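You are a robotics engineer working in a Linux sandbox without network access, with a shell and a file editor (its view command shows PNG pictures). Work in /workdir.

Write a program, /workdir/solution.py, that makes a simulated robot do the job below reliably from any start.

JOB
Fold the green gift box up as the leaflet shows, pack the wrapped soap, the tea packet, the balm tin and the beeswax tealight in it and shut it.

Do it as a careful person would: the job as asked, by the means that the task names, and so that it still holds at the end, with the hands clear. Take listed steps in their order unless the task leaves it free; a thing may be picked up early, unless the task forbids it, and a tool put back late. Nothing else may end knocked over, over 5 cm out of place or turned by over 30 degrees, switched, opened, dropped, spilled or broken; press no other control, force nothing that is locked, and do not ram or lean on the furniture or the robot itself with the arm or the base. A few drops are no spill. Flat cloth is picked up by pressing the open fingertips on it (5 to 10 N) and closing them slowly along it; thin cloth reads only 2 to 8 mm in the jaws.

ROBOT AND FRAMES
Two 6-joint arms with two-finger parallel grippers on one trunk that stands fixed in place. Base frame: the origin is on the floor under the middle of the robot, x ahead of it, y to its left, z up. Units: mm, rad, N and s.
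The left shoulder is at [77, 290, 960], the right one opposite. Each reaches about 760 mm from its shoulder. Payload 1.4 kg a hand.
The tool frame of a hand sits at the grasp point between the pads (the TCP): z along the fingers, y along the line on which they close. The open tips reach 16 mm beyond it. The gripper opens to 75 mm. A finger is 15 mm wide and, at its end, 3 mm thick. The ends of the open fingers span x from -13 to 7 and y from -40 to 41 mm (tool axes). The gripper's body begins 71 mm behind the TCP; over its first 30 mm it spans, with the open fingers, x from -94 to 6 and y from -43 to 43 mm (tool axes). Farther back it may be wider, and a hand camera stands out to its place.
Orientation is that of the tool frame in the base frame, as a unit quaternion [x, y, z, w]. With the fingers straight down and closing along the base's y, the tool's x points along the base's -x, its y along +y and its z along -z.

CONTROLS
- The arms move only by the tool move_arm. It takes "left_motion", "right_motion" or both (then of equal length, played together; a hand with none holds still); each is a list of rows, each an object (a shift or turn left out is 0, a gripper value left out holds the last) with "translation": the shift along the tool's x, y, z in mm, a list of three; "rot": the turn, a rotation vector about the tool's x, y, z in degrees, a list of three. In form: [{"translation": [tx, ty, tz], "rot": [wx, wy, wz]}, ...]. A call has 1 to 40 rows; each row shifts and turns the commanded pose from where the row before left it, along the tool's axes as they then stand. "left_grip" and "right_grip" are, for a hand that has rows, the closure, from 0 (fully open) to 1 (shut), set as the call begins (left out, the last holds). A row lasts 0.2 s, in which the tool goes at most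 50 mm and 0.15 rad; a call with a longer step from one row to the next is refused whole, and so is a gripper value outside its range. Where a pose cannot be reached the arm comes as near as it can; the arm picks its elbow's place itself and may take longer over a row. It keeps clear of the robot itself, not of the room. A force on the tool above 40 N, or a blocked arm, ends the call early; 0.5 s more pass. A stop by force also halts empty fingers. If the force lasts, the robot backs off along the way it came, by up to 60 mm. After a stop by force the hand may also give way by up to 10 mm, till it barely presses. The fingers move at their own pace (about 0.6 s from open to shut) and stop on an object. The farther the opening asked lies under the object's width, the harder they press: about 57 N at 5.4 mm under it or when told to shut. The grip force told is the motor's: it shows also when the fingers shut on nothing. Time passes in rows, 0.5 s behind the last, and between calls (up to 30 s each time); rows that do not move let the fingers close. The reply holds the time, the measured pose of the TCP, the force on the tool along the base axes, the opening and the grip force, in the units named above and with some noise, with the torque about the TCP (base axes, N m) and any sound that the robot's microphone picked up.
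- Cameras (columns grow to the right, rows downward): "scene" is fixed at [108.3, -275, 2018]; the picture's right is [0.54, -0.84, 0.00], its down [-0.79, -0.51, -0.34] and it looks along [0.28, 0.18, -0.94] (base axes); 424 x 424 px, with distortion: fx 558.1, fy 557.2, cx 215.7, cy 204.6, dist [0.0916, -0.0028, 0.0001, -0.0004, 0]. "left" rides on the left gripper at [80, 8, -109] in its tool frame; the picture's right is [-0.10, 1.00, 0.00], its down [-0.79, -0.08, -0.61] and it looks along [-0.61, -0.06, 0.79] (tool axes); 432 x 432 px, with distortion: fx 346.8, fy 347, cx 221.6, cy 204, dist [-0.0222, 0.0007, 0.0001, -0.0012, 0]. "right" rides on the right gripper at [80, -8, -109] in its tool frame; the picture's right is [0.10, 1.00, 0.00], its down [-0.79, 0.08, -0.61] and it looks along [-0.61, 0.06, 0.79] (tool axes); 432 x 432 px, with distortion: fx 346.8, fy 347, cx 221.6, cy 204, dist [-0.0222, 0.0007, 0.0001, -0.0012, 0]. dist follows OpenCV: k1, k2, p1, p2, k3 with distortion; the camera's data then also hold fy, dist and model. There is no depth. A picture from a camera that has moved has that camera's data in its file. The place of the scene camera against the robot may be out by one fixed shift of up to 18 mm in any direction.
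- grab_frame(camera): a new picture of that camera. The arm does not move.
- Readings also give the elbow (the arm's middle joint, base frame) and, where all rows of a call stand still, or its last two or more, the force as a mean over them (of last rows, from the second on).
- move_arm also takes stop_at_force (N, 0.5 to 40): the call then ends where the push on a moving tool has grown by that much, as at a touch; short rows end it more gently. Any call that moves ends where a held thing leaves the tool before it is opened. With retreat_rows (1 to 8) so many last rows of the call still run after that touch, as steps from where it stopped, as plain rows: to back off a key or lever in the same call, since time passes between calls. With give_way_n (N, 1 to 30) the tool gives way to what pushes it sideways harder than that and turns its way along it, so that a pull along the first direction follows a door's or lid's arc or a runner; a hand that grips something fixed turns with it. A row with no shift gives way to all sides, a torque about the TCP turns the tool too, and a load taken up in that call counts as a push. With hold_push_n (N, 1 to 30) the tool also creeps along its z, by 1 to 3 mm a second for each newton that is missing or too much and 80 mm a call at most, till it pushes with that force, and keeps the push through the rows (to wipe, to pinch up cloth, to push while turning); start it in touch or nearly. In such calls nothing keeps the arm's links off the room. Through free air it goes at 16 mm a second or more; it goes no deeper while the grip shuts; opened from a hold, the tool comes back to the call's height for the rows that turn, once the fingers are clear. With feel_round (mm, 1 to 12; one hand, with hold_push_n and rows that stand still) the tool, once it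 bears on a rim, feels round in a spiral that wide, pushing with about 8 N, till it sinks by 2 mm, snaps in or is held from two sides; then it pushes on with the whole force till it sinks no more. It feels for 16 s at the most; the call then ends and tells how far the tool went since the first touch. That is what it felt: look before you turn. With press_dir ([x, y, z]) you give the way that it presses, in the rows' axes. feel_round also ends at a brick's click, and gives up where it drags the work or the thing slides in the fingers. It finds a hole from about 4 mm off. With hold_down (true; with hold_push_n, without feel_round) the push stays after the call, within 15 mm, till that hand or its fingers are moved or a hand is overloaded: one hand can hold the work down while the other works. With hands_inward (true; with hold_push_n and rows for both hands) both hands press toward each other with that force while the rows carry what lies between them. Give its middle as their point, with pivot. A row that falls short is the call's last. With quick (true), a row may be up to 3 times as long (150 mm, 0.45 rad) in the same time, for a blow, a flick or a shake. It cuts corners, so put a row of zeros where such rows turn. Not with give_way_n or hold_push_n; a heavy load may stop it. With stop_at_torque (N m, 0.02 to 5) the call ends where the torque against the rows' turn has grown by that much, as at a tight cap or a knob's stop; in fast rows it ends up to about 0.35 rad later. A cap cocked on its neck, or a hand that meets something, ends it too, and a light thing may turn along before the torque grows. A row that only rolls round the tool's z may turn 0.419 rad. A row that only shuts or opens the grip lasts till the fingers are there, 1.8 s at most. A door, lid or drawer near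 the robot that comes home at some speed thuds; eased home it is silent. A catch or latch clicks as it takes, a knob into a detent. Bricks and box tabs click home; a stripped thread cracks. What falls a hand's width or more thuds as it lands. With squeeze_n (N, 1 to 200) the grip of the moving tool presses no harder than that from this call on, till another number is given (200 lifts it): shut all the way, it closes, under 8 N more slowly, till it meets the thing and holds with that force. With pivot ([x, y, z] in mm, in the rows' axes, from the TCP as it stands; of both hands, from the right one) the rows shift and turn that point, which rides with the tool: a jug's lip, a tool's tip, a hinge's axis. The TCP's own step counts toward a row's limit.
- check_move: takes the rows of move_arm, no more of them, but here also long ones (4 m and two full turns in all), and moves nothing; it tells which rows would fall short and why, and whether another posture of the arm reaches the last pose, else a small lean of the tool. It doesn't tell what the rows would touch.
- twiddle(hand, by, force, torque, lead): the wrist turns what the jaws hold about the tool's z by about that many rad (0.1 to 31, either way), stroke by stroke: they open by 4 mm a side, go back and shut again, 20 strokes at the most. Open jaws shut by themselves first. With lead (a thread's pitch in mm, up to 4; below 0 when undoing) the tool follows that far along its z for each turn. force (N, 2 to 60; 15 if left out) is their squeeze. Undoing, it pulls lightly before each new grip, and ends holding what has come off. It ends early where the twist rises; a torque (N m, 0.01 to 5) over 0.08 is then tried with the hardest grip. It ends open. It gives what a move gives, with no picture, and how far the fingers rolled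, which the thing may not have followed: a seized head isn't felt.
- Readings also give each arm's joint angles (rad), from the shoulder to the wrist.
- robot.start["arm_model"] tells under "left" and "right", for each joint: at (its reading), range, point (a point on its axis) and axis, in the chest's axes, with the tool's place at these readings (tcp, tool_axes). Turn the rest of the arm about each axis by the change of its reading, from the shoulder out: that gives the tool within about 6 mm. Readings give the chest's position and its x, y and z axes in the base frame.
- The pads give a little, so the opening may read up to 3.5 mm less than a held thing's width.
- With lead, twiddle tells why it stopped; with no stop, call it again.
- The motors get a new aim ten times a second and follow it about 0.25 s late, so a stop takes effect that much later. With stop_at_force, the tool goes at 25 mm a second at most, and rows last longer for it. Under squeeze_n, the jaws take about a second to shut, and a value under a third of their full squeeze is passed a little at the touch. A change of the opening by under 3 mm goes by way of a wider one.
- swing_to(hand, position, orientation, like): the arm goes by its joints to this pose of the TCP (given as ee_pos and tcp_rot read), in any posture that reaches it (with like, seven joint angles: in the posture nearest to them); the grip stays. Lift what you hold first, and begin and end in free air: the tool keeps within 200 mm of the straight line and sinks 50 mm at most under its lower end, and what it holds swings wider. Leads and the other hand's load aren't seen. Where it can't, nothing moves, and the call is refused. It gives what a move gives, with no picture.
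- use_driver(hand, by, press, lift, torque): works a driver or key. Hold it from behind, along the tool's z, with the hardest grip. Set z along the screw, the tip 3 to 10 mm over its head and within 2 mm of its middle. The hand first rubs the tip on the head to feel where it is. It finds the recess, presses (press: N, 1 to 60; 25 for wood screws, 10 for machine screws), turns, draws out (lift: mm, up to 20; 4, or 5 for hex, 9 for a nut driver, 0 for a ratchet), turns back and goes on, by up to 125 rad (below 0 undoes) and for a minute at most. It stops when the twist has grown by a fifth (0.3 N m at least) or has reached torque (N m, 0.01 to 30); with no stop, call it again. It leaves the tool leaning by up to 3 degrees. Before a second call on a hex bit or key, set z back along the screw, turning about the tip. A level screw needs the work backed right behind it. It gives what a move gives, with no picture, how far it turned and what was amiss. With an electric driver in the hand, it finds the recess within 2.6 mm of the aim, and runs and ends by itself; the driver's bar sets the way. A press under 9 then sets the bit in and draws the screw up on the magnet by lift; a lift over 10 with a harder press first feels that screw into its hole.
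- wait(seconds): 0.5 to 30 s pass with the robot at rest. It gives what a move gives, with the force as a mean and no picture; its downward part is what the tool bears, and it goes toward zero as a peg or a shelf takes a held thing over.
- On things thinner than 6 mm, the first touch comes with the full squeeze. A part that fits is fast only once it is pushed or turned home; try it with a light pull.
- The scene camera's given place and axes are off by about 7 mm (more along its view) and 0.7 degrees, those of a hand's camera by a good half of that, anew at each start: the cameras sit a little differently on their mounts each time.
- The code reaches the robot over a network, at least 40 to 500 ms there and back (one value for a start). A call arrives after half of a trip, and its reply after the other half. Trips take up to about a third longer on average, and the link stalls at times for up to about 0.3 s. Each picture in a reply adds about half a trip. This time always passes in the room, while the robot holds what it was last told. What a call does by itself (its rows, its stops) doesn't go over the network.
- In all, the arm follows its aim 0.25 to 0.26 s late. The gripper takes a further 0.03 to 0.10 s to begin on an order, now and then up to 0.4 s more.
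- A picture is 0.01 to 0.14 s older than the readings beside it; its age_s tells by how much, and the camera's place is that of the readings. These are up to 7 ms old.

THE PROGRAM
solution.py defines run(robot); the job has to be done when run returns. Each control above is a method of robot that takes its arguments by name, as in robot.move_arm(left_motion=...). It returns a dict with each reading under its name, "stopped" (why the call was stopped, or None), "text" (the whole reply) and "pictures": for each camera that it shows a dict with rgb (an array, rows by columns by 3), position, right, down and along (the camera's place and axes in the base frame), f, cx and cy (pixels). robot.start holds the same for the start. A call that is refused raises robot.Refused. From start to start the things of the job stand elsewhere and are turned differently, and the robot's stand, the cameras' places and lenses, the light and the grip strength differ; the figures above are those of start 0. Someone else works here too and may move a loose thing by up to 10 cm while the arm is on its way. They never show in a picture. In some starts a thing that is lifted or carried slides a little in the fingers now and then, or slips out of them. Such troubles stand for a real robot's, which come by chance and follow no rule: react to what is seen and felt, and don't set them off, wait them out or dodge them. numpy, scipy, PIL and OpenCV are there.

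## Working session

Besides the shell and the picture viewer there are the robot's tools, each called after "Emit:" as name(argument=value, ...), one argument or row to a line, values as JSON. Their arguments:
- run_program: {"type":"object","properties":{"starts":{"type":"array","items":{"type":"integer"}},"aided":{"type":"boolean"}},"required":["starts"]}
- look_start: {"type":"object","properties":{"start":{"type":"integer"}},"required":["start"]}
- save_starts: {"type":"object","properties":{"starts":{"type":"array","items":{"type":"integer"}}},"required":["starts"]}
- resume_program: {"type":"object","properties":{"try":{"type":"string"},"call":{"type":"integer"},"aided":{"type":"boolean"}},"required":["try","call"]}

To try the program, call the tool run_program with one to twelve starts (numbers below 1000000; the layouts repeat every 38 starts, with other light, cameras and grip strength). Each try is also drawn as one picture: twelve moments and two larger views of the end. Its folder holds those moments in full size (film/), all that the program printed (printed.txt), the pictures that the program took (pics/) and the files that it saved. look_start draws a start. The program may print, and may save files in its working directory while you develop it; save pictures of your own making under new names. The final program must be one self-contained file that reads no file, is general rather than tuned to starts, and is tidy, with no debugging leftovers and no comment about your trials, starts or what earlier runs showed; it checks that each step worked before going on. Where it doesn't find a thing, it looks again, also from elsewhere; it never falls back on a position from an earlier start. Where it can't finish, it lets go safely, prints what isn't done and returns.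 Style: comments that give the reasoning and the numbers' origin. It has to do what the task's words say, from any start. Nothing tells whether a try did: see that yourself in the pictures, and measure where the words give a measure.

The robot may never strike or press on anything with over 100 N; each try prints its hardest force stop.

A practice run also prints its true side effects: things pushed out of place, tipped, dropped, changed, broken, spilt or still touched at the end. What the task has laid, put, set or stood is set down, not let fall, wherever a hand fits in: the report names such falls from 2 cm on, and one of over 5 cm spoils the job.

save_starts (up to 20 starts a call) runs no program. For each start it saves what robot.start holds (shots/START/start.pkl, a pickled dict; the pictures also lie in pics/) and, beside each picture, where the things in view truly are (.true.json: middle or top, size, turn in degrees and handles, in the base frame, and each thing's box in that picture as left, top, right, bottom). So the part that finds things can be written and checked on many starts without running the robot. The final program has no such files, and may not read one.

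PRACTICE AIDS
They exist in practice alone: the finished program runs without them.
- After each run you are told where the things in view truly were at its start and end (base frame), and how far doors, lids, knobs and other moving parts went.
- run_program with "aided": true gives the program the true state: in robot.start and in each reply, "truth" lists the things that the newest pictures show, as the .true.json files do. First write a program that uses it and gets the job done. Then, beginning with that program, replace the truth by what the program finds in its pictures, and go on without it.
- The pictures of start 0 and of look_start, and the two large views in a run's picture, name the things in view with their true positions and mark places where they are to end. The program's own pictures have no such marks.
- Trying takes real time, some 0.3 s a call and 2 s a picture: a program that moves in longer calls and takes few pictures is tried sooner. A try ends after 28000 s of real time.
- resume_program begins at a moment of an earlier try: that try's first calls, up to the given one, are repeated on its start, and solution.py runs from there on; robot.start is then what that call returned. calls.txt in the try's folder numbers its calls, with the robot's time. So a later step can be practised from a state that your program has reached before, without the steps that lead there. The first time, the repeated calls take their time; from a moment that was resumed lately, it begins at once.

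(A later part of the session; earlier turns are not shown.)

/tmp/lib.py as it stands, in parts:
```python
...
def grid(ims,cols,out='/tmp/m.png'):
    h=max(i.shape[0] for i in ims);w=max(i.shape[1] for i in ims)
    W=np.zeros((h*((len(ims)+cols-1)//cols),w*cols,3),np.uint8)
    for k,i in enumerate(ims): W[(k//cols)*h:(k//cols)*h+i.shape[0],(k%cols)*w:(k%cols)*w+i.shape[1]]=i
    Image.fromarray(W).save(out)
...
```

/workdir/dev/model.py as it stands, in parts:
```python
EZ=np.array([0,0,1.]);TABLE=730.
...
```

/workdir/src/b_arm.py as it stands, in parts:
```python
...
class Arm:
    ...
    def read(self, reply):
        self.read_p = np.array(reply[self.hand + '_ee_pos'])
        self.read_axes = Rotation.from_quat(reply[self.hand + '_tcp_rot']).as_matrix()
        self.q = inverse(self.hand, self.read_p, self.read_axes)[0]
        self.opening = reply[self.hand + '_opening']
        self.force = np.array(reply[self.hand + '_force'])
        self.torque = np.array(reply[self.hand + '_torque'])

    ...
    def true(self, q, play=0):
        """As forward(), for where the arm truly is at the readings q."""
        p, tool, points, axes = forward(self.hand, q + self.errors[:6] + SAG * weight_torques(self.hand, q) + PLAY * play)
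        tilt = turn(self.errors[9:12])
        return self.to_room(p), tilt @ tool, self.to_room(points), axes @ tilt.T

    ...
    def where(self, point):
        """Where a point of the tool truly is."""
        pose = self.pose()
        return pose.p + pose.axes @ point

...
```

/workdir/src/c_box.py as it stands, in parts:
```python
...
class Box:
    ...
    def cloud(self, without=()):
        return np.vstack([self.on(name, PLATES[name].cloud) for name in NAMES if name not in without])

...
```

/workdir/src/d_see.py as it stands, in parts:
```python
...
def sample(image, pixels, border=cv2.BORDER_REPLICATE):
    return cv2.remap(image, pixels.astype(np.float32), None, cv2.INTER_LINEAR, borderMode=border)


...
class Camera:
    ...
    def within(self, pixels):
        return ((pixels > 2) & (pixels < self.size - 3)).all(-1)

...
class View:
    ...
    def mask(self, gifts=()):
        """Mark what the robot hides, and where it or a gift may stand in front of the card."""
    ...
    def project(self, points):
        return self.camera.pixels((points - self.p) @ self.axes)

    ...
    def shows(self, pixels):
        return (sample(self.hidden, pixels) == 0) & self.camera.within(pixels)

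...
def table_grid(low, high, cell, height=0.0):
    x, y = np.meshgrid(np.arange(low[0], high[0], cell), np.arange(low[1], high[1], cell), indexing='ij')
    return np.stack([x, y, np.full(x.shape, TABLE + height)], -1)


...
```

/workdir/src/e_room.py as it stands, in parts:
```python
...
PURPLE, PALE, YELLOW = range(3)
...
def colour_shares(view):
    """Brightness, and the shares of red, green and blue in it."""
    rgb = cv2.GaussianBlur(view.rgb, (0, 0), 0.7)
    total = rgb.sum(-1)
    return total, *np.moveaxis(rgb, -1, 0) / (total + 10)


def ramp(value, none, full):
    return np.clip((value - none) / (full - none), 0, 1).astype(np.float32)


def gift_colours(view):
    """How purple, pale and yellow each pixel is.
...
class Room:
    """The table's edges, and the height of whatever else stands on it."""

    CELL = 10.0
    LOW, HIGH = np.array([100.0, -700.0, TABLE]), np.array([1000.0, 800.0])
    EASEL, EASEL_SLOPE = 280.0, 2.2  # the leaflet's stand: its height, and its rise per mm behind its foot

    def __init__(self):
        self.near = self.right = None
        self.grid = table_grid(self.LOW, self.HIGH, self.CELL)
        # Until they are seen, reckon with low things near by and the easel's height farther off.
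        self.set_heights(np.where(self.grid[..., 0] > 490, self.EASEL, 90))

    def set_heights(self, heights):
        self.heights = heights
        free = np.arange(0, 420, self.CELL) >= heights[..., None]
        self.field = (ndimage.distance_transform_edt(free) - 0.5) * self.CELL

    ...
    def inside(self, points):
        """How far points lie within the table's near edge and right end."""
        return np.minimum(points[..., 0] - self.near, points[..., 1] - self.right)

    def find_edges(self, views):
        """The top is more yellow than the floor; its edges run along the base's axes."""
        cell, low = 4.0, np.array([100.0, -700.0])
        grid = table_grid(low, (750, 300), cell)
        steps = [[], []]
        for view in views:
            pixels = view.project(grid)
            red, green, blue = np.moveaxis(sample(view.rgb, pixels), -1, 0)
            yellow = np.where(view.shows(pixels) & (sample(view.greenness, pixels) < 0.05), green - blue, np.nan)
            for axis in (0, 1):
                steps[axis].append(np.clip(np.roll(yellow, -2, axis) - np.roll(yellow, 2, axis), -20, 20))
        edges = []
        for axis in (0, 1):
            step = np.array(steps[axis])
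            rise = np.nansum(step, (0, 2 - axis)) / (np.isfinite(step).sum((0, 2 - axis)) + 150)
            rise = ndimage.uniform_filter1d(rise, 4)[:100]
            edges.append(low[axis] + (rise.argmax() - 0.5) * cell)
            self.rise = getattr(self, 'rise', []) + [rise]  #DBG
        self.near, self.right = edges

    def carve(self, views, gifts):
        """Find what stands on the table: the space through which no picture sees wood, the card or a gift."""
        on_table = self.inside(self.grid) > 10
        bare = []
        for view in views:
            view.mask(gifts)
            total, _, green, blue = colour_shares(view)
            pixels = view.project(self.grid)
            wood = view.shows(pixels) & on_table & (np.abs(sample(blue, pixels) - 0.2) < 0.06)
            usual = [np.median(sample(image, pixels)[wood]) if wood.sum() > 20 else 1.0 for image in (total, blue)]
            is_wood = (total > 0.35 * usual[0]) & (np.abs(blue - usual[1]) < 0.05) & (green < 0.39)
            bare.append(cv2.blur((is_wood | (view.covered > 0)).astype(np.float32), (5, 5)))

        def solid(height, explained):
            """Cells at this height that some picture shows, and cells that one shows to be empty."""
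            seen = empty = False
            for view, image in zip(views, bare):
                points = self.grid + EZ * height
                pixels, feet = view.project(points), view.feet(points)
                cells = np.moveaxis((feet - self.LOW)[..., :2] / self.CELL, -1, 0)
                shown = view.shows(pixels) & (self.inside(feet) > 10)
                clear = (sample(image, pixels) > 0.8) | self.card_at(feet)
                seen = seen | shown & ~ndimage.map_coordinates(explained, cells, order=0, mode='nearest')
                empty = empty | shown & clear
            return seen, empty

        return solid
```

```bash
cd /workdir; cat dev/f1.py dev/f2.py dev/f3.py dev/s1.py; cat /tmp/fake.py; cat dev/kin.py | head -60
```

```text
def job(b):
    if not RESUME:
        b.box=Box([396,-121],9.1);b.travel("left");b.travel("right");drag(b,[400,-175],10)
    else:
        for h in HANDS: b.sync(h)
    b.know();G=b.box.ang
    def must(test,act):
        for k in range(2):
            if test(): return
            act();b.travel('left');b.travel('right');b.know()
        if not test(): raise Trouble('failed')
    if G['inner']<60:
        for n in('side+','side-'): must(lambda:G[n]>68,lambda:overfold(b,n))
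        for n in('fear+','fear-','bear+','bear-'): must(lambda:G[n]>68,lambda:ear(b,n))
        must(lambda:bend(b.box,'top')>70,lambda:overfold(b,'top',155))
        must(lambda:G['front']>35,lambda:overfold(b,'front',90))
        roll_in(b);b.know()
    must(lambda:G['wing+']>9,lambda:Bridge(b,'wing+').run())
    must(lambda:G['wing+']>80,lambda:overfold(b,'wing+',158))
    must(lambda:G['wing-']>9,lambda:Bridge(b,'wing-').run())
    must(lambda:G['wing-']>80,lambda:overfold(b,'wing-',158))
    must(lambda:G['flap']>25,lambda:Bridge(b,'flap').run())
    for n in('bear-','bear+'): must(lambda:G[n]>84,lambda:ear(b,n,165))
    must(lambda:G['back']>35,lambda:stand_back(b))
    shut(b);b.know()
def run(robot):
    b=Rig(robot,19)
    try: job(b)
    except Trouble as e: print('TROUBLE',e)
    finally: b.save()
def strain(J,push): return 1
def run(robot):
    b=Rig(robot,19);b.box=Box([396,-121],9.1);b.travel("left");b.travel("right");h='left';A=b.arm[h];t=b.box.at(0,-20,3)
    w=t-A.o;rad=np.arctan2(w[1],w[0])/D
    def rep(tag):
        p,R=fk(h,A.q);pc,Rc=fk(h,A.qc);p2,R2=A.pose();print(tag,'%.0f %.2f'%(np.linalg.norm(p-pc),np.linalg.norm(logR(R.T@Rc))),(1000*(A.qc-A.q)).astype(int),A.F,p2+R2@TIP-t)
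    for pit,da in((10,0),(25,0),(38,0),(25,60)):
        R=down(pit,rad+da,0);off=[corner(R),0,16];W=lambda z,F=None:tipat(t+EZ*z,R,off,F)
        b.travel(h,*W(50),g=1);b.play(h,[W(z) for z in(38,26,16,10,6,3,0,-2)]+[W(0,-EZ*f) for f in(3,6,8)])
        for N in range(10,31,2):
            if not b.play(h,[W(0,-EZ*(N-1)),W(0,-EZ*N)]): break
            if N%4==2: rep('%d %d N%d'%(pit,da,N))
        print('  last',N);b.play(h,[W(0,-EZ*f) for f in(8,4,0)]+[W(z) for z in(10,30,50)])
    for pit,da in((25,0),(38,0)):
        R=down(pit,rad+da,0);off=[corner(R),0,16];W=lambda z,F=None:tipat(t+EZ*z,R,off,F)
        b.travel(h,*W(50),g=1);b.play(h,[W(z) for z in(38,26,16,10,6,3,0,-2)]+[W(0,-EZ*f) for f in(3,6,8)]);rep('pre')
        Rc=fk(h,A.qc)[1];r=b.take(robot.move_arm(left_motion=[{}]*5,hold_push_n=18,press_dir=(Rc.T@-EZ).tolist(),hold_down=True));rep('push');print([x for x in r['text'].split('\n')[20:]])
        b.take(robot.move_arm(right_motion=[{}]*5));rep('later')
        r=b.take(robot.move_arm(left_motion=[{'translation':(A.Rr.T@EZ*25).tolist()}]*6));A.qc=ik(h,A.pr,A.Rr)[0];A.qd=A.qc.copy();rep('up')
        break
    b.save()
def job(b):
    b.know();B=b.box;name='wing+';L=42;c,u,_=B.crease(name);k=np.cross(u,EZ);h='left';A=b.arm[h]
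    t=B.at(-32,195,3);w=t-b.arm['right'].o
    opts,m,cost,C,r=holds_of(b,'right',[(18,t)],B.cloud())
    def W(v,op,lean,tilt,F=None,sg=1):
        R=straddle(u,sg,lean,tilt)
        return tipat(c+u*v[0]+EZ*v[1],R,[corner(straddle(u,sg,lean,0)),sg*(op/2 if op else -3),16],F)
    T=Poses(A,[[W([L,0],40,ln,tl) for ln in(-30,-15) for tl in(-9,0)]],40)
    g=np.array([(cdist(x,T.c[0].reshape(-1,3))-np.tile(T.r,4)-r[:,None]).min()-30 for x in C]);i=np.argmax(np.minimum(np.minimum(g,m),15)-cost);print(g[i],m[i],T.margin(None))
    press(b,'right',*opts[i]);b.travel(h,*W([L+12,50],40,-30,-9),g=1)
    def say(tag):
        p,R=A.pose();v=p+R@W([0,0],op,ln,tl,EZ)[3]-c;return '%s %.0f/%.1f t%.0f F%.0f a%.0f |'%(tag,v@u,v[2],np.arcsin(R[:,2]@u)/D,A.F@u,b.T()[name]['now'])
    for op,ln,tl,H in((40,-30,-9,6.5),(40,-15,-9,6.5),(0,-30,-3,6.5),(0,-30,4,6.5),(0,-15,-3,6.5),(0,-15,-10,6.5),(40,-30,-9,6.5),(40,-15,-9,4.5),(40,-30,-15,6.5),(0,-30,-10,6.5)):
        X=lambda v,F=None:W(v,op,ln,tl,F);b.go(h,*X([L+12,12]),step=12,g=1-op/75);b.settle(h,X([L+12,4]),2.5);b.grab(h);out=[]
        b.play(h,[X([L+10,z]) for z in(1,-1,-3)]+[X([L+x,-1.5],-EZ*4-u*f) for x,f in((10,0),(7,1),(4,2),(1,2),(1,4),(1,H),(1,H))]);out.append(say('edge'))
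        b.play(h,[X([L,z],-u*H+EZ*f) for z,f in((0,-2),(1,0),(3,1),(6,2),(9,2.5),(10,2.5))]);out.append(say('lift'))
        b.play(h,[X([L,10],-u*H+EZ*2.5)]*8);out.append(say('wait'))
        b.play(h,[X([L,10],-u*H*f) for f in(.6,.3,0)]+[X([L+x,12]) for x in(5,12)]);A.bias[:]=0;print(op,ln,tl,H,*out)
def run(robot):
    b=Rig(robot,19)
    try: job(b)
    except Trouble as e: print('TROUBLE',e)
    finally: b.save()
def views(b,h,target,dists,tilts,azs):
    A=b.arm[h];mp,mR=b.mount[h];out=[]
    for dist in dists:
      for tilt in tilts:
        for az in (azs if tilt else azs[:1]):
            base=Rz(az*D)@Ry(np.pi-tilt*D)
            for roll in range(0,360,20):
                C=base@Rz(roll*D)@Rx(-9*D);R=C@mR.T;out.append((np.array(target)-base[:,2]*dist-R@mp,R,dist,tilt,az))
    return out
def goto_view(b,h,target,dists,tilts,azs,cost,floor):
    A=b.arm[h];V=views(b,h,target,dists,tilts,azs);T=Poses(A,[[v[:2]] for v in V],75);m=T.margin(None);c=T.c[:,0]
    low=(c[...,2]-T.r-np.where(c[...,0]+T.r>floor,1025,830)).min(-1);o=b.arm[OTHER[h]].now()
    g=np.array([gap(np.c_[x,T.r],o)-50 if ok else 0 for x,ok in zip(c,m>0)])
    v=np.minimum(np.minimum(np.minimum(m,low),g),12)*2-[cost(*x) for x in V];i=v.argmax()
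    if min(m[i],low[i],g[i])<0: print('no view',h,target);return
    b.travel(h,*V[i][:2],g=0);b.grab(h);print(b.n,h,np.array(target),V[i][2:],'%.0f'%v[i])
def run(robot):
    b=Rig(robot);b.mount={}
    try:
        for h in HANDS:
            c=Cam(robot.start['pictures'][h]);A=b.arm[h];b.mount[h]=(A.Rr.T@(c.p-A.pr),A.Rr.T@c.R)
        for h in HANDS: b.travel(h)
        box=None
        for h in HANDS:
            s=SIDE[h]
            for x,y in((560,200),(400,80),(380,360)):
                goto_view(b,h,[x,y*s-20,730],(450,480),(0,10,20,30),range(0,360,45),lambda p,R,d,t,a:t*.5+(d-450)*.05,480)
                box=b.T().get('green gift box',box)
        B=Box(box['centre'],box['yaw']);near=B.p[0]+60
        for h in HANDS[::-1]:
            A=b.arm[h];done=[]
            for k,(y,dist) in enumerate(((60,420),(-40,320),(170,320),(60,330),(0,280),(130,280))):
                def cost(p,R,d,t,a):
                    return (d-dist)*.08+max(0,t-35)*.4-min([np.linalg.norm(logR(R.T@x))/D for x in done]+[50])*.3
                goto_view(b,h,B.at(0,y,0),(dist,dist+70,dist+150,dist+250),(15,30,45,55),range(-120,121,30),cost,near+80);done.append(A.aim()[1])
            b.travel(h)
    except Trouble as e: print('TROUBLE',e)
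    finally: b.log.insert(0,dict(n=0,tag='start',r={k:v for k,v in robot.start.items() if k!='pictures'},pics=robot.start['pictures']));b.save()
# dry run: checks reach and clearances only
import sys,pickle,glob,json,time
import numpy as np
from scipy.spatial.transform import Rotation as Rot
src=open('/workdir/solution.py').read();G={};exec(src,G)
st=int(sys.argv[1]);d=pickle.load(open(f'/workdir/shots/{st}/start.pkl','rb'))
if G.get('RESUME'): d=pickle.load(open('/tmp/resume.pkl','rb'))
d['truth']=[];d['stopped']=None;d['text']=''
P={h:G['fk'](h,np.array(G['RESUME']['arms'][h][0]) if G.get('RESUME') else np.array(d[h+'_joint angles'])[G['JI']]) for h in('left','right')};N=[0];rig=[]
class R:
    start=d
    class Refused(Exception): pass
    def move_arm(s,**k):
        N[0]+=1;b=rig[0]
        for h in P:
            if h+'_grip' in k: d[h+'_opening']=max(75*(1-k[h+'_grip']),60 if k.get('squeeze_n',200)<30 else 0)
            if h+'_motion' in k:
                q=b.arm[h].qd;qq=np.zeros(7);qq[G['JI']]=q;d[h+'_joint angles']=qq.tolist();p,Rm=G['fk'](h,q);d[h+'_ee_pos']=p.tolist();d[h+'_tcp_rot']=Rot.from_matrix(Rm).as_quat().tolist()
                for r in k[h+'_motion']: assert np.linalg.norm(r['translation'])<=50 and np.linalg.norm(r['rot'])*G['D']<=0.15
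        return d
    def grab_frame(s,**k): return d
    def swing_to(s,**k): return d
    def wait(s,**k): return d
Rig=G['Rig'];i0=Rig.__init__
def init(s,*a,**k): i0(s,*a,**k);rig.append(s)
Rig.__init__=init;Rig.save=lambda s:None;Rig.know=lambda *a:None;Rig.settle_all=lambda *a,**k:None
def after(f,fn):
    g=G[f]
    def w(b,n=None,*a,**k):
        r=g(b,n,*a,**k) if n else g(b,*a,**k);fn(b.box.ang,n);return r
    G[f]=w
after('overfold',lambda a,n:a.update({n:47 if n=='front' else 86,**({'fear'+n[-1]:-20,'bear'+n[-1]:-20} if n[0]=='s' else {})}));after('ear',lambda a,n:a.update({n:88}))
exec(open('/workdir/dev/fakex.py').read())
t=time.time();G['run'](R());print('calls',N[0],'cpu %.0f'%(time.time()-t))
import numpy as np
from scipy.spatial.transform import Rotation as Rot

def unit(v):
    v=np.asarray(v,float); return v/np.linalg.norm(v)
def rotv(v):
    v=np.asarray(v,float); a=np.linalg.norm(v)
    if a<1e-12: return np.eye(3)
    x,y,z=v/a
    K=np.array([[0,-z,y],[z,0,-x],[-y,x,0]])
    return np.eye(3)+np.sin(a)*K+(1-np.cos(a))*K@K
def Rx(a): return rotv([a,0,0])
def Ry(a): return rotv([0,a,0])
def Rz(a): return rotv([0,0,a])
def logR(R): return Rot.from_matrix(R).as_rotvec()
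def ortho(M):
    u,_,v=np.linalg.svd(M); return u@v
def tool_R(z,x):
    z=unit(z);x=np.array(x,float);x=unit(x-z*(x@z))
    return np.column_stack([x,np.cross(z,x),z])
D=np.pi/180
JI=[0,1,3,4,5,6]
SIDE={'left':1.0,'right':-1.0}
QMIN=np.array([-2.583,-1.536,0.24,-1.536,0.035,-2.059]);QMAX=np.array([3.019,2.059,3.054,1.536,3.107,2.059])
L1,L2,A2=264.0,np.hypot(245,60),np.arctan2(245,60)-np.pi/2
def fk(hand,q,full=False):
    s=SIDE[hand]
    b=np.array([60,300*s,960.]);R0=Rz(-s*q[0]);y=R0[:,1]
    d=lambda a:R0@np.array([np.sin(a),0,np.cos(a)])
    p1=b+20*R0[:,0];p2=p1+L1*d(q[1]);p3=p2+L2*d(q[1]+q[2]+A2)
    a=q[1]+q[2]+q[3];w=p3+74*d(a)
    R=R0@Ry(a);ax5=-s*R[:,0]
    R=R@Rx(-s*(q[4]-np.pi/2));ax6=-s*R[:,2]
    R=R@Rz(-s*q[5])
    p=w+R@[44,0,166.3]
    if full: return p,R,np.array([b,p1,p2,p3,w,w]),np.array([[0,0,-s],y,y,y,ax5,ax6])
    return p,R
def jac(hand,q):
    p,R,P,A=fk(hand,q,True)
    return np.vstack([np.cross(A,p-P).T,A.T])
def ik(hand,p,R):
    """returns q, margin (rad; negative when out of reach)"""
    s=SIDE[hand]
    w=np.asarray(p)-R@[44,0,166.3]-[60,300*s,960.]
    yaw=np.arctan2(w[1],w[0]);M=Rz(-yaw)@R
    z=M[:,2];e=np.arcsin(np.clip(-z[1],-1,1));a=np.arctan2(z[0],z[2])%(2*np.pi)
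    N=Rx(-e)@Ry(-a)@M;roll=np.arctan2(N[1,0],N[0,0])
    r=np.hypot(w[0],w[1])-20-74*np.sin(a);h=w[2]-74*np.cos(a)
    L=np.hypot(r,h);c=(L*L-L1*L1-L2*L2)/(2*L1*L2)
    el=np.arccos(np.clip(c,-1,1))
    q1=np.arctan2(r,h)-np.arctan2(L2*np.sin(el),L1+L2*np.cos(el))
    q=np.array([-s*yaw,q1,el-A2,a-q1-el+A2,np.pi/2-s*e,-s*roll])
    m=min((q-QMIN).min(),(QMAX-q).min())
    m=min(m,(512-L)/100)
    return q,m
```

```bash
cd /workdir; ls keep pics start0/pics shots | head -80; ls runs | tail -30; ls runs/054_start24 runs/054_start24/pics | head -40
```

```text
keep:
dev_0530

pics:

shots:
0
1
10
11
12
13
14
15
16
17
18
19
2
20
21
22
23
24
25
26
27
28
29
3
30
31
32
33
34
35
36
37
4
5
6
7
8
9

start0/pics:
000_left.json
000_left.png
000_right.json
000_right.png
000_scene.json
000_scene.png
032_start19
033_start19
034_start19
035_start19
036_start19
037_start19
038_start19
039_start19
040_start19
041_start19
042_start19
043_start19
044_start19
045_start19
046_start19
047_start19
048_start19
049_start19
050_start19
051_start19
052_start19
053_start19
054_start24
054_start25
054_start28
054_start29
054_start3
054_start30
054_start33
054_start35
runs/054_start24:
calls.txt
film
film.png
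log.pkl
pics
printed.txt
solution.py

runs/054_start24/pics:
000_left.json
000_left.png
000_right.json
000_right.png
000_scene.json
000_scene.png
005_left.json
005_left.png
008_left.json
008_left.png
010_left.json
010_left.png
013_right.json
013_right.png
016_right.json
016_right.png
019_right.json
019_right.png
022_right.json
022_right.png
025_right.json
025_right.png
028_right.json
028_right.png
031_right.json
031_right.png
034_right.json
034_right.png
037_right.json
037_right.png
```

View /workdir/start0/pics/000_scene.png

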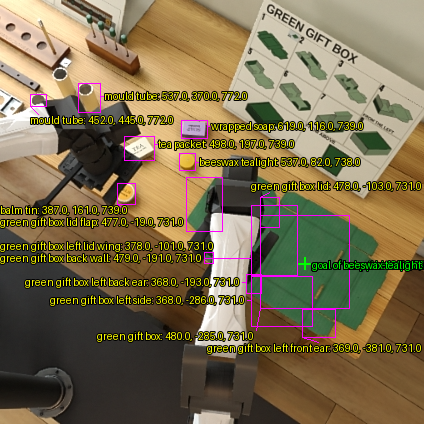

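```bash
cd /workdir; cat > /tmp/c9.py <<'E'
exec(open('/tmp/lib.py').read())
OUT=pickle.load(open('/tmp/c8.pkl','rb'))
ims=[]
for st in (24,29,3):
    A,V,B,T,F,R=OUT[st]
    ims+=[v.rgb.astype(np.uint8)[::-1,::-1] for v in (V[0],V[2],V[3])]
    print(st,[(k,np.round(t['centre'])) for k,t in T.items() if 'green' not in k])
grid(ims,3)
E
python3 /tmp/c9.py
```

```text
24 [('wrapped soap', array([505.,  42., 739.])), ('tea packet', array([566., 241., 739.])), ('balm tin', array([651., 104., 739.])), ('beeswax tealight', array([360.,  -8., 738.])), ('wick pin', array([682., 337., 800.])), ('mould tube', array([452., 395., 772.]))]
29 [('wrapped soap', array([346., 189., 739.])), ('tea packet', array([444., 120., 739.])), ('balm tin', array([292., 284., 739.])), ('beeswax tealight', array([461., 259., 738.])), ('wick pin', array([532., 453., 800.])), ('mould tube', array([387., 470., 772.])), ('box leaflet', array([652., -73., 863.]))]
3 [('wrapped soap', array([422.,  89., 739.])), ('tea packet', array([264., 150., 739.])), ('balm tin', array([375., 215., 739.])), ('beeswax tealight', array([328.,  67., 738.])), ('wick pin', array([532., 387., 800.])), ('mould tube', array([387., 445., 772.])), ('box leaflet', array([623., -87., 863.]))]
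```

View /tmp/m.png

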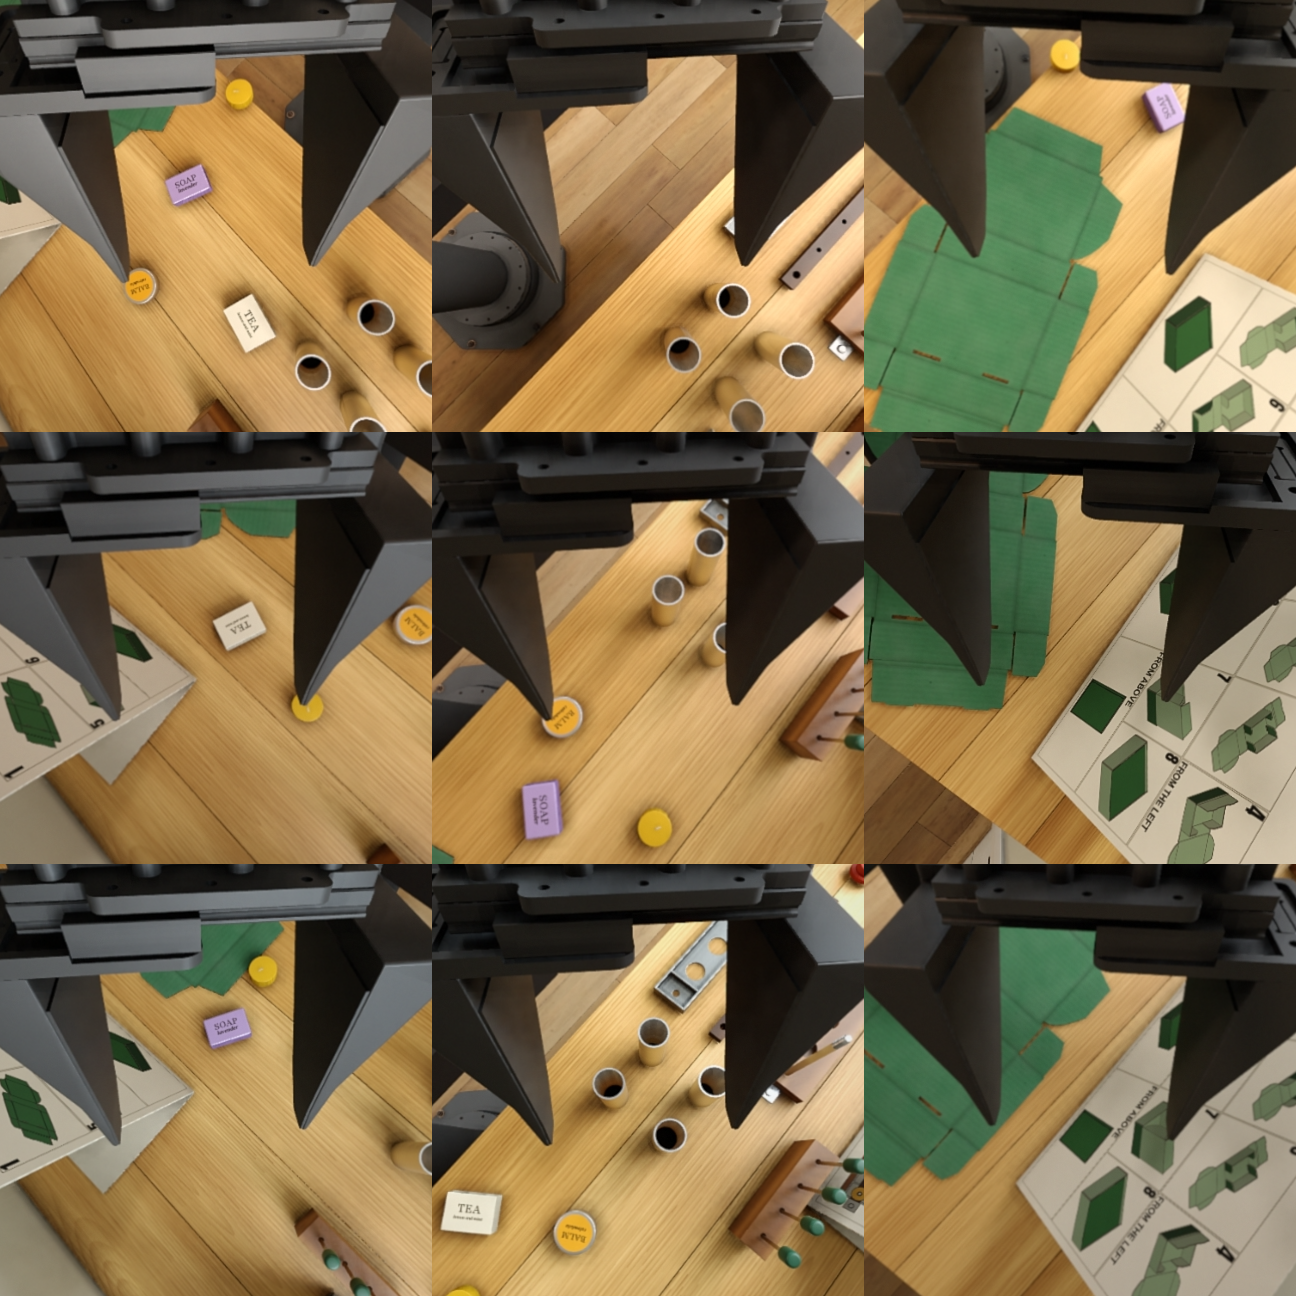

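```bash
cd /workdir; python3 - <<'E'
s=open('src/e_room.py').read()
i=s.index('    def carve(')
s=s[:i]+'''    def lookup(self, cells, points):
        return ndimage.map_coordinates(cells, np.moveaxis((points - self.LOW)[..., :2] / self.CELL, -1, 0), order=0)

    def carve(self, views, box, gifts):
        """Find what stands on the table: it is where no picture sees wood, the card or a gift."""
        on_table = self.inside(self.grid) > 8
        known = cKDTree(box.cloud()[:, :2]).query(self.grid[..., :2], distance_upper_bound=20)[0] < 20
        bare = []
        for view in views:
            view.mask(gifts)
            total, _, green, blue = colour_shares(view)
            pixels = view.project(self.grid)
            wood = view.shows(pixels) & on_table & (np.abs(sample(blue, pixels) - 0.2) < 0.06) & ~known
            if wood.sum() > 30:
                usual = [np.median(sample(image, pixels)[wood]) for image in (total, green, blue)]
                is_wood = (total > 0.3 * usual[0]) & (np.abs(green - usual[1]) < 0.022) & (np.abs(blue - usual[2]) < 0.055)
                bare.append((view, cv2.blur((is_wood | (view.covered > 0)).astype(np.float32), (5, 5))))

        def solid(height, free):
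            """Cells at this height that no picture sees through, and whether one has free table behind them."""
            through, in_front = False, False
            for view, image in bare:
                pixels, feet = view.project(self.grid + EZ * height), view.feet(self.grid + EZ * height)
                shown = view.shows(pixels) & self.lookup(on_table, feet)
                through = through | shown & ((sample(image, pixels) > 0.7) | self.lookup(known, feet))
                in_front = in_front | shown & self.lookup(free, feet)
            return ~through, in_front

        broad = ndimage.binary_opening(solid(0, on_table)[0] & on_table & ~known, np.ones((3, 3)))
        # The mould tubes have the colour of the wood; only their mouths, 85 mm up, show.
        tubes = ndimage.binary_opening(np.logical_and(*solid(85, ~broad)) & on_table, np.ones((2, 2)))
        depth = np.cumsum(broad, 0) - np.maximum.accumulate(np.cumsum(broad, 0) * ~broad, 0)
        self.set_heights(np.maximum(broad * np.clip(depth * self.CELL * self.EASEL_SLOPE, self.GEAR, self.EASEL),
                                    ndimage.binary_dilation(tubes) * 95))
'''
s=s.replace("""    EASEL, EASEL_SLOPE = 280.0, 2.2  # the leaflet's stand: its height, and its rise per mm behind its foot
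""","""    EASEL, EASEL_SLOPE = 280.0, 2.2  # the leaflet's stand: its height, and its rise per mm behind its foot
    GEAR = 145.0  # height of the tallest candle gear, the wick pins
""").replace("            self.rise = getattr(self, 'rise', []) + [rise]  #DBG\n","")
open('src/e_room.py','w').write(s)
E
cat > /tmp/c10.py <<'E'
exec(open('/tmp/lib.py').read())
OUT=pickle.load(open('/tmp/c8.pkl','rb'))
ims=[]
for st,(A,V,B,T,F,R) in OUT.items():
    t=time.time();R.carve(V,B,F);print(st,time.time()-t)
    G=table_grid(R.LOW,R.HIGH,2.5);tot=0;cnt=0
    for v in V[:6]:
        px=v.project(G);m=v.shows(px);tot=tot+sample(v.rgb,px)*m[...,None];cnt=cnt+m
    im=(tot/np.maximum(cnt,1)[...,None]);H=R.lookup(R.heights,G)
    im[H>0]=im[H>0]*.5+np.where((H[H>0]==95)[:,None],[0,0,120],np.c_[H[H>0]*.45,0*H[H>0],0*H[H>0]])
    im=np.ascontiguousarray(im.astype(np.uint8))
    for p in glob.glob(f'shots/{st}/pics/*.true.json'):
        J=json.load(open(p));J=J if isinstance(J,list) else J.get('things',J)
        for t in J:
            if 'tube' in t['name'] or 'pin' in t['name']: cv2.circle(im,((np.array(t['centre'])-R.LOW)[1::-1]/2.5).astype(int).tolist(),7,(0,255,0),1)
    ims.append(im[::-1,::-1])
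grid(ims,3)
E
python3 /tmp/c10.py
```

```text
24 0.7407231330871582
35 0.8168718814849854
33 0.734529972076416
3 0.6077775955200195
25 0.783390998840332
29 0.8803579807281494
30 0.7170696258544922
28 0.5230767726898193
```

View /tmp/m.png

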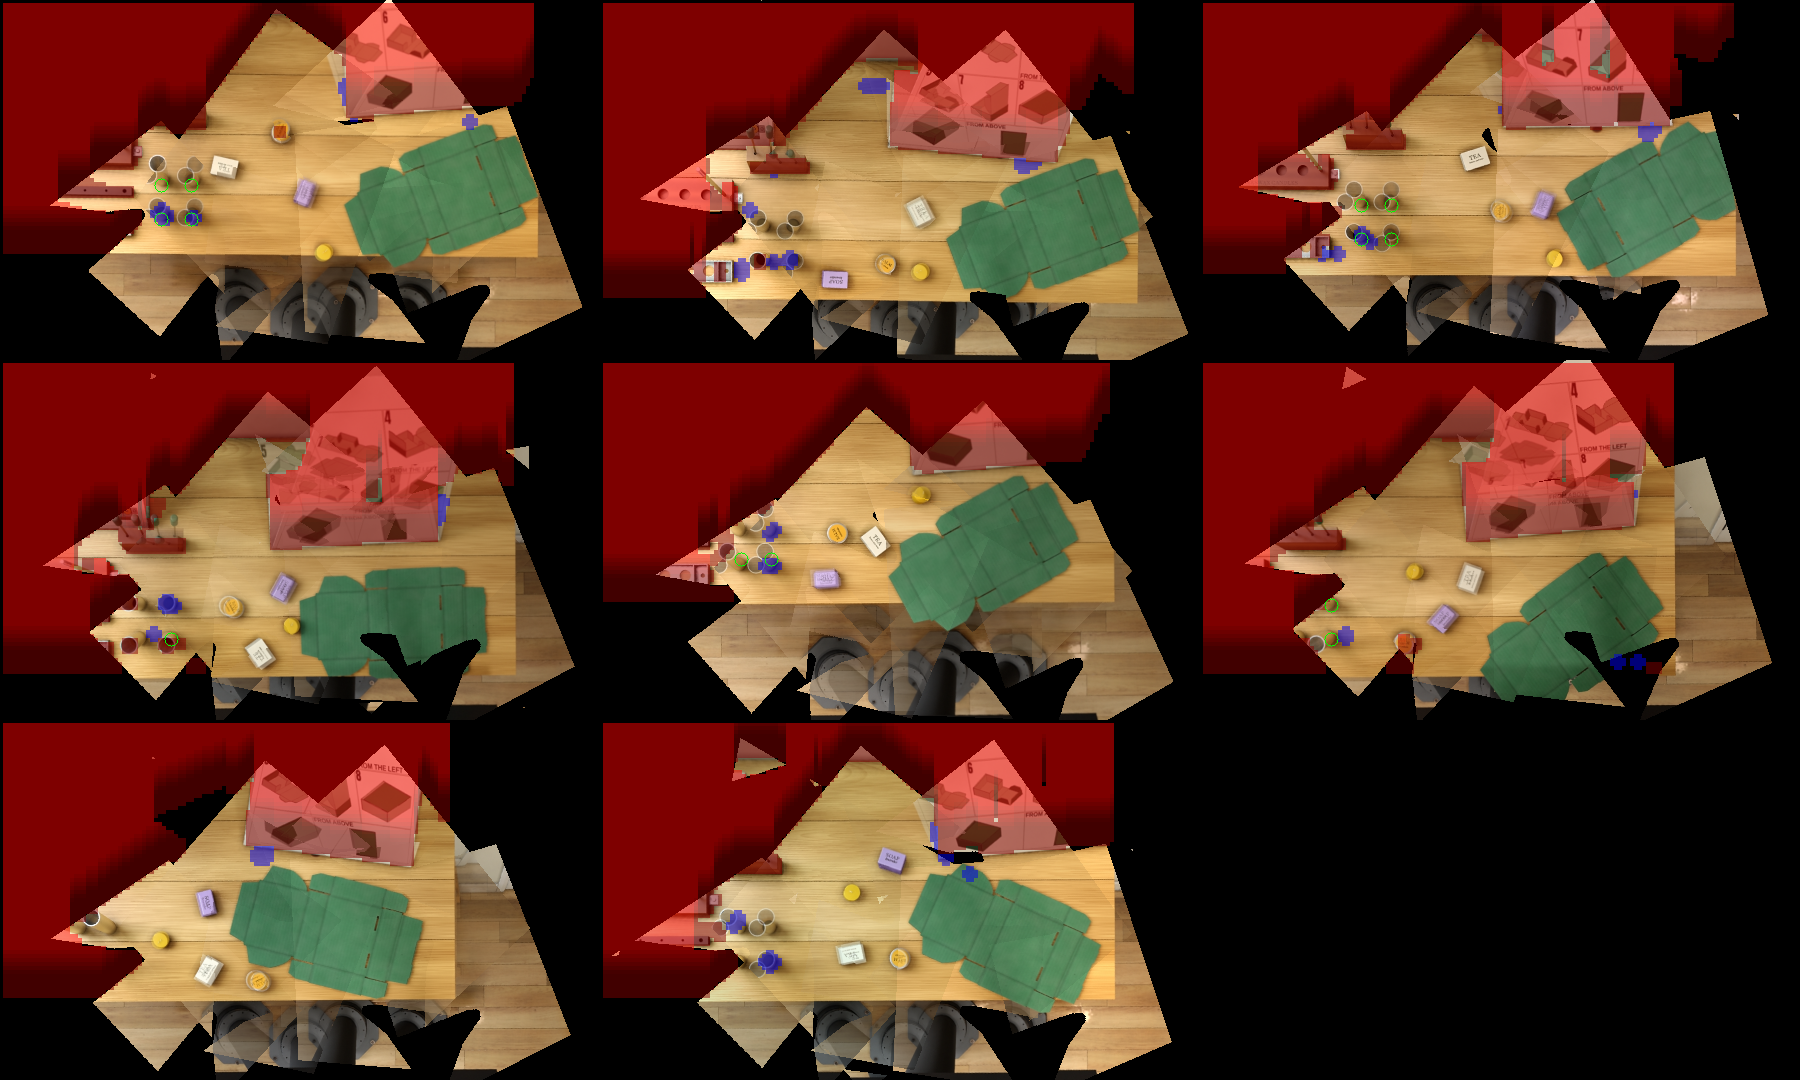

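```bash
cd /workdir; python3 - <<'E'
s=open('src/e_room.py').read()
i=s.index('    def lookup(')
s=s[:i]+'''    def find_things(self, views, box, gifts):
        """Map what stands on the table: it is where no picture sees wood, the card or a gift."""
        on_table = self.inside(self.grid) > 8
        unknown = on_table & (cKDTree(box.cloud()[:, :2]).query(self.grid[..., :2], distance_upper_bound=20)[0] > 20)
        taken = unknown.copy()
        for view in views:
            view.mask(gifts)
            total, _, green, blue = colour_shares(view)
            pixels = view.project(self.grid)
            wood = view.shows(pixels) & unknown & (np.abs(sample(blue, pixels) - 0.2) < 0.06)
            if wood.sum() > 30:
                usual = [np.median(sample(image, pixels)[wood]) for image in (total, green, blue)]
                bare = (total > 0.3 * usual[0]) & (np.abs(green - usual[1]) < 0.022) & (np.abs(blue - usual[2]) < 0.055)
                bare = cv2.blur((bare | (view.covered > 0)).astype(np.float32), (5, 5))
                taken &= ~(view.shows(pixels) & (sample(bare, pixels) > 0.7))
        taken = ndimage.binary_opening(taken, np.ones((3, 3)))
        depth = np.cumsum(taken, 0) - np.maximum.accumulate(np.cumsum(taken, 0) * ~taken, 0)
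        heights = taken * np.clip(depth * self.CELL * self.EASEL_SLOPE, self.GEAR, self.EASEL)
        self.set_heights(np.maximum(heights, self.find_tubes(views) * on_table * (self.TUBE + 5)))

    def find_tubes(self, views):
        """The mould tubes have the colour of the wood; only the pale rings of their mouths show."""
        cell = self.CELL / 5
        grid = table_grid(self.LOW, self.HIGH, cell, self.TUBE)
        radii = np.hypot(*np.mgrid[-13:14, -13:14]) * cell
        ring, around = (ramp(np.abs(radii - radius), 2.5, 0.5) for radius in (15.5, 21))
        total = weight = 0
        for view in views:
            pixels = view.project(grid)
            shown = ((sample(view.covered, pixels) == 0) & view.camera.within(pixels)).astype(np.float32)
            share = ramp(cv2.filter2D(shown, -1, around / around.sum()), 0.6, 1)
            pale = sample(gift_colours(view)[..., PALE], pixels) * shown
            match = cv2.filter2D(pale, -1, ring / ring.sum() - 1.5 * around / around.sum())
            total, weight = total + share * cv2.dilate(match, np.ones((3, 3))), weight + share
        self.dbg = total / (weight + 0.3)  #DBG
        mouths = (total / (weight + 0.3) > 0.2).astype(np.uint8)
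        return cv2.dilate(mouths, (radii < 20).astype(np.uint8))[::5, ::5]
'''
s=s.replace("    GEAR = 145.0  # height of the tallest candle gear, the wick pins\n","    GEAR, TUBE = 145.0, 85.0  # heights of the tallest candle gear and of the mould tubes\n")
open('src/e_room.py','w').write(s)
s=open('/tmp/c10.py').read().replace('R.carve(','R.find_things(').replace('R.lookup(R.heights,G)','np.kron(R.heights,np.ones((4,4)))').replace('==95','==90')
s=s.replace("    G=table","    d=R.dbg;pk=(d==ndimage.maximum_filter(d,15))&(d>.1);print('  ',[(int(i*2+100),int(j*2-700),round(float(d[i,j]),2)) for i,j in zip(*np.nonzero(pk))][:24])\n    G=table")
open('/tmp/c10.py','w').write(s)
E
python3 /tmp/c10.py
```

```text
24 2.871572732925415
   [(210, 250, 0.19), (278, -272, 0.13), (278, 178, 0.12), (278, 180, 0.12), (278, 182, 0.12), (280, 178, 0.12), (280, 180, 0.12), (280, 182, 0.12), (282, 178, 0.12), (282, 180, 0.12), (282, 182, 0.12), (292, -308, 0.17), (462, 316, 0.58), (462, 318, 0.58), (462, 320, 0.58), (464, 316, 0.58), (464, 318, 0.58), (464, 320, 0.58), (464, 392, 0.47), (464, 394, 0.47), (464, 396, 0.47), (466, 392, 0.47), (466, 394, 0.47), (466, 396, 0.47)]
35 2.6612184047698975
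   [(204, 64, 0.11), (210, 90, 0.13), (256, -16, 0.13), (260, -312, 0.11), (262, -164, 0.2), (268, 178, 0.15), (348, 314, 0.48), (348, 316, 0.48), (348, 318, 0.48), (348, 390, 0.39), (348, 392, 0.39), (348, 394, 0.39), (350, 314, 0.48), (350, 316, 0.48), (350, 318, 0.48), (350, 390, 0.39), (350, 392, 0.39), (350, 394, 0.39), (352, 314, 0.48), (352, 316, 0.48), (352, 318, 0.48), (352, 390, 0.39), (352, 392, 0.39), (352, 394, 0.39)]
33 2.4584736824035645
   [(218, 68, 0.11), (226, 96, 0.14), (308, -298, 0.13), (372, 492, 0.12), (386, 464, 0.15), (408, 322, 0.48), (408, 324, 0.48), (408, 326, 0.48), (410, 322, 0.48), (410, 324, 0.48), (410, 326, 0.48), (410, 398, 0.4), (410, 400, 0.4), (410, 402, 0.4), (412, 322, 0.48), (412, 324, 0.48), (412, 326, 0.48), (412, 398, 0.4), (412, 400, 0.4), (412, 402, 0.4), (414, 398, 0.4), (414, 400, 0.4), (414, 402, 0.4), (494, 322, 0.52)]
3 2.714550018310547
   [(212, 94, 0.18), (222, 260, 0.12), (224, -6, 0.13), (302, 372, 0.56), (302, 374, 0.56), (302, 376, 0.56), (302, 448, 0.56), (302, 450, 0.56), (302, 452, 0.56), (304, 372, 0.56), (304, 374, 0.56), (304, 376, 0.56), (304, 448, 0.56), (304, 450, 0.56), (304, 452, 0.56), (306, 372, 0.56), (306, 374, 0.56), (306, 376, 0.56), (306, 448, 0.56), (306, 450, 0.56), (306, 452, 0.56), (388, 372, 0.45), (388, 374, 0.45), (388, 376, 0.45)]
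25 2.7711167335510254
   [(252, -276, 0.14), (256, 170, 0.17), (256, 172, 0.17), (256, 174, 0.17), (258, 170, 0.17), (258, 172, 0.17), (258, 174, 0.17), (260, 170, 0.17), (260, 172, 0.17), (260, 174, 0.17), (268, -312, 0.19), (276, -248, 0.13), (298, 266, 0.11), (488, 374, 0.66), (488, 376, 0.66), (488, 378, 0.66), (488, 450, 0.28), (488, 452, 0.28), (488, 454, 0.28), (490, 374, 0.66), (490, 376, 0.66), (490, 378, 0.66), (490, 450, 0.28), (490, 452, 0.28)]
29 2.9156062602996826
   [(216, 112, 0.12), (224, 258, 0.17), (308, 474, 0.42), (522, 504, 0.13)]
30 2.7741568088531494
   [(226, 18, 0.16), (266, 172, 0.11), (266, 174, 0.11), (266, 176, 0.11), (268, 172, 0.11), (268, 174, 0.11), (268, 176, 0.11), (270, 172, 0.11), (270, 174, 0.11), (270, 176, 0.11), (276, -274, 0.14), (290, -310, 0.22), (322, -108, 0.12), (338, -56, 0.13), (476, 522, 0.23), (608, 54, 0.11), (616, -124, 0.2), (620, -330, 0.24)]
28 2.8089966773986816
   [(228, 18, 0.11), (266, 174, 0.11), (266, 176, 0.11), (266, 178, 0.11), (268, 174, 0.11), (268, 176, 0.11), (268, 178, 0.11), (270, -276, 0.13), (270, 174, 0.11), (270, 176, 0.11), (270, 178, 0.11), (282, -308, 0.28), (398, 374, 0.54), (480, 374, 0.44), (480, 376, 0.44), (480, 448, 0.23), (482, 374, 0.44), (482, 376, 0.44), (498, 510, 0.18), (614, -100, 0.17), (804, 358, 0.17), (830, 158, 0.15)]
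```

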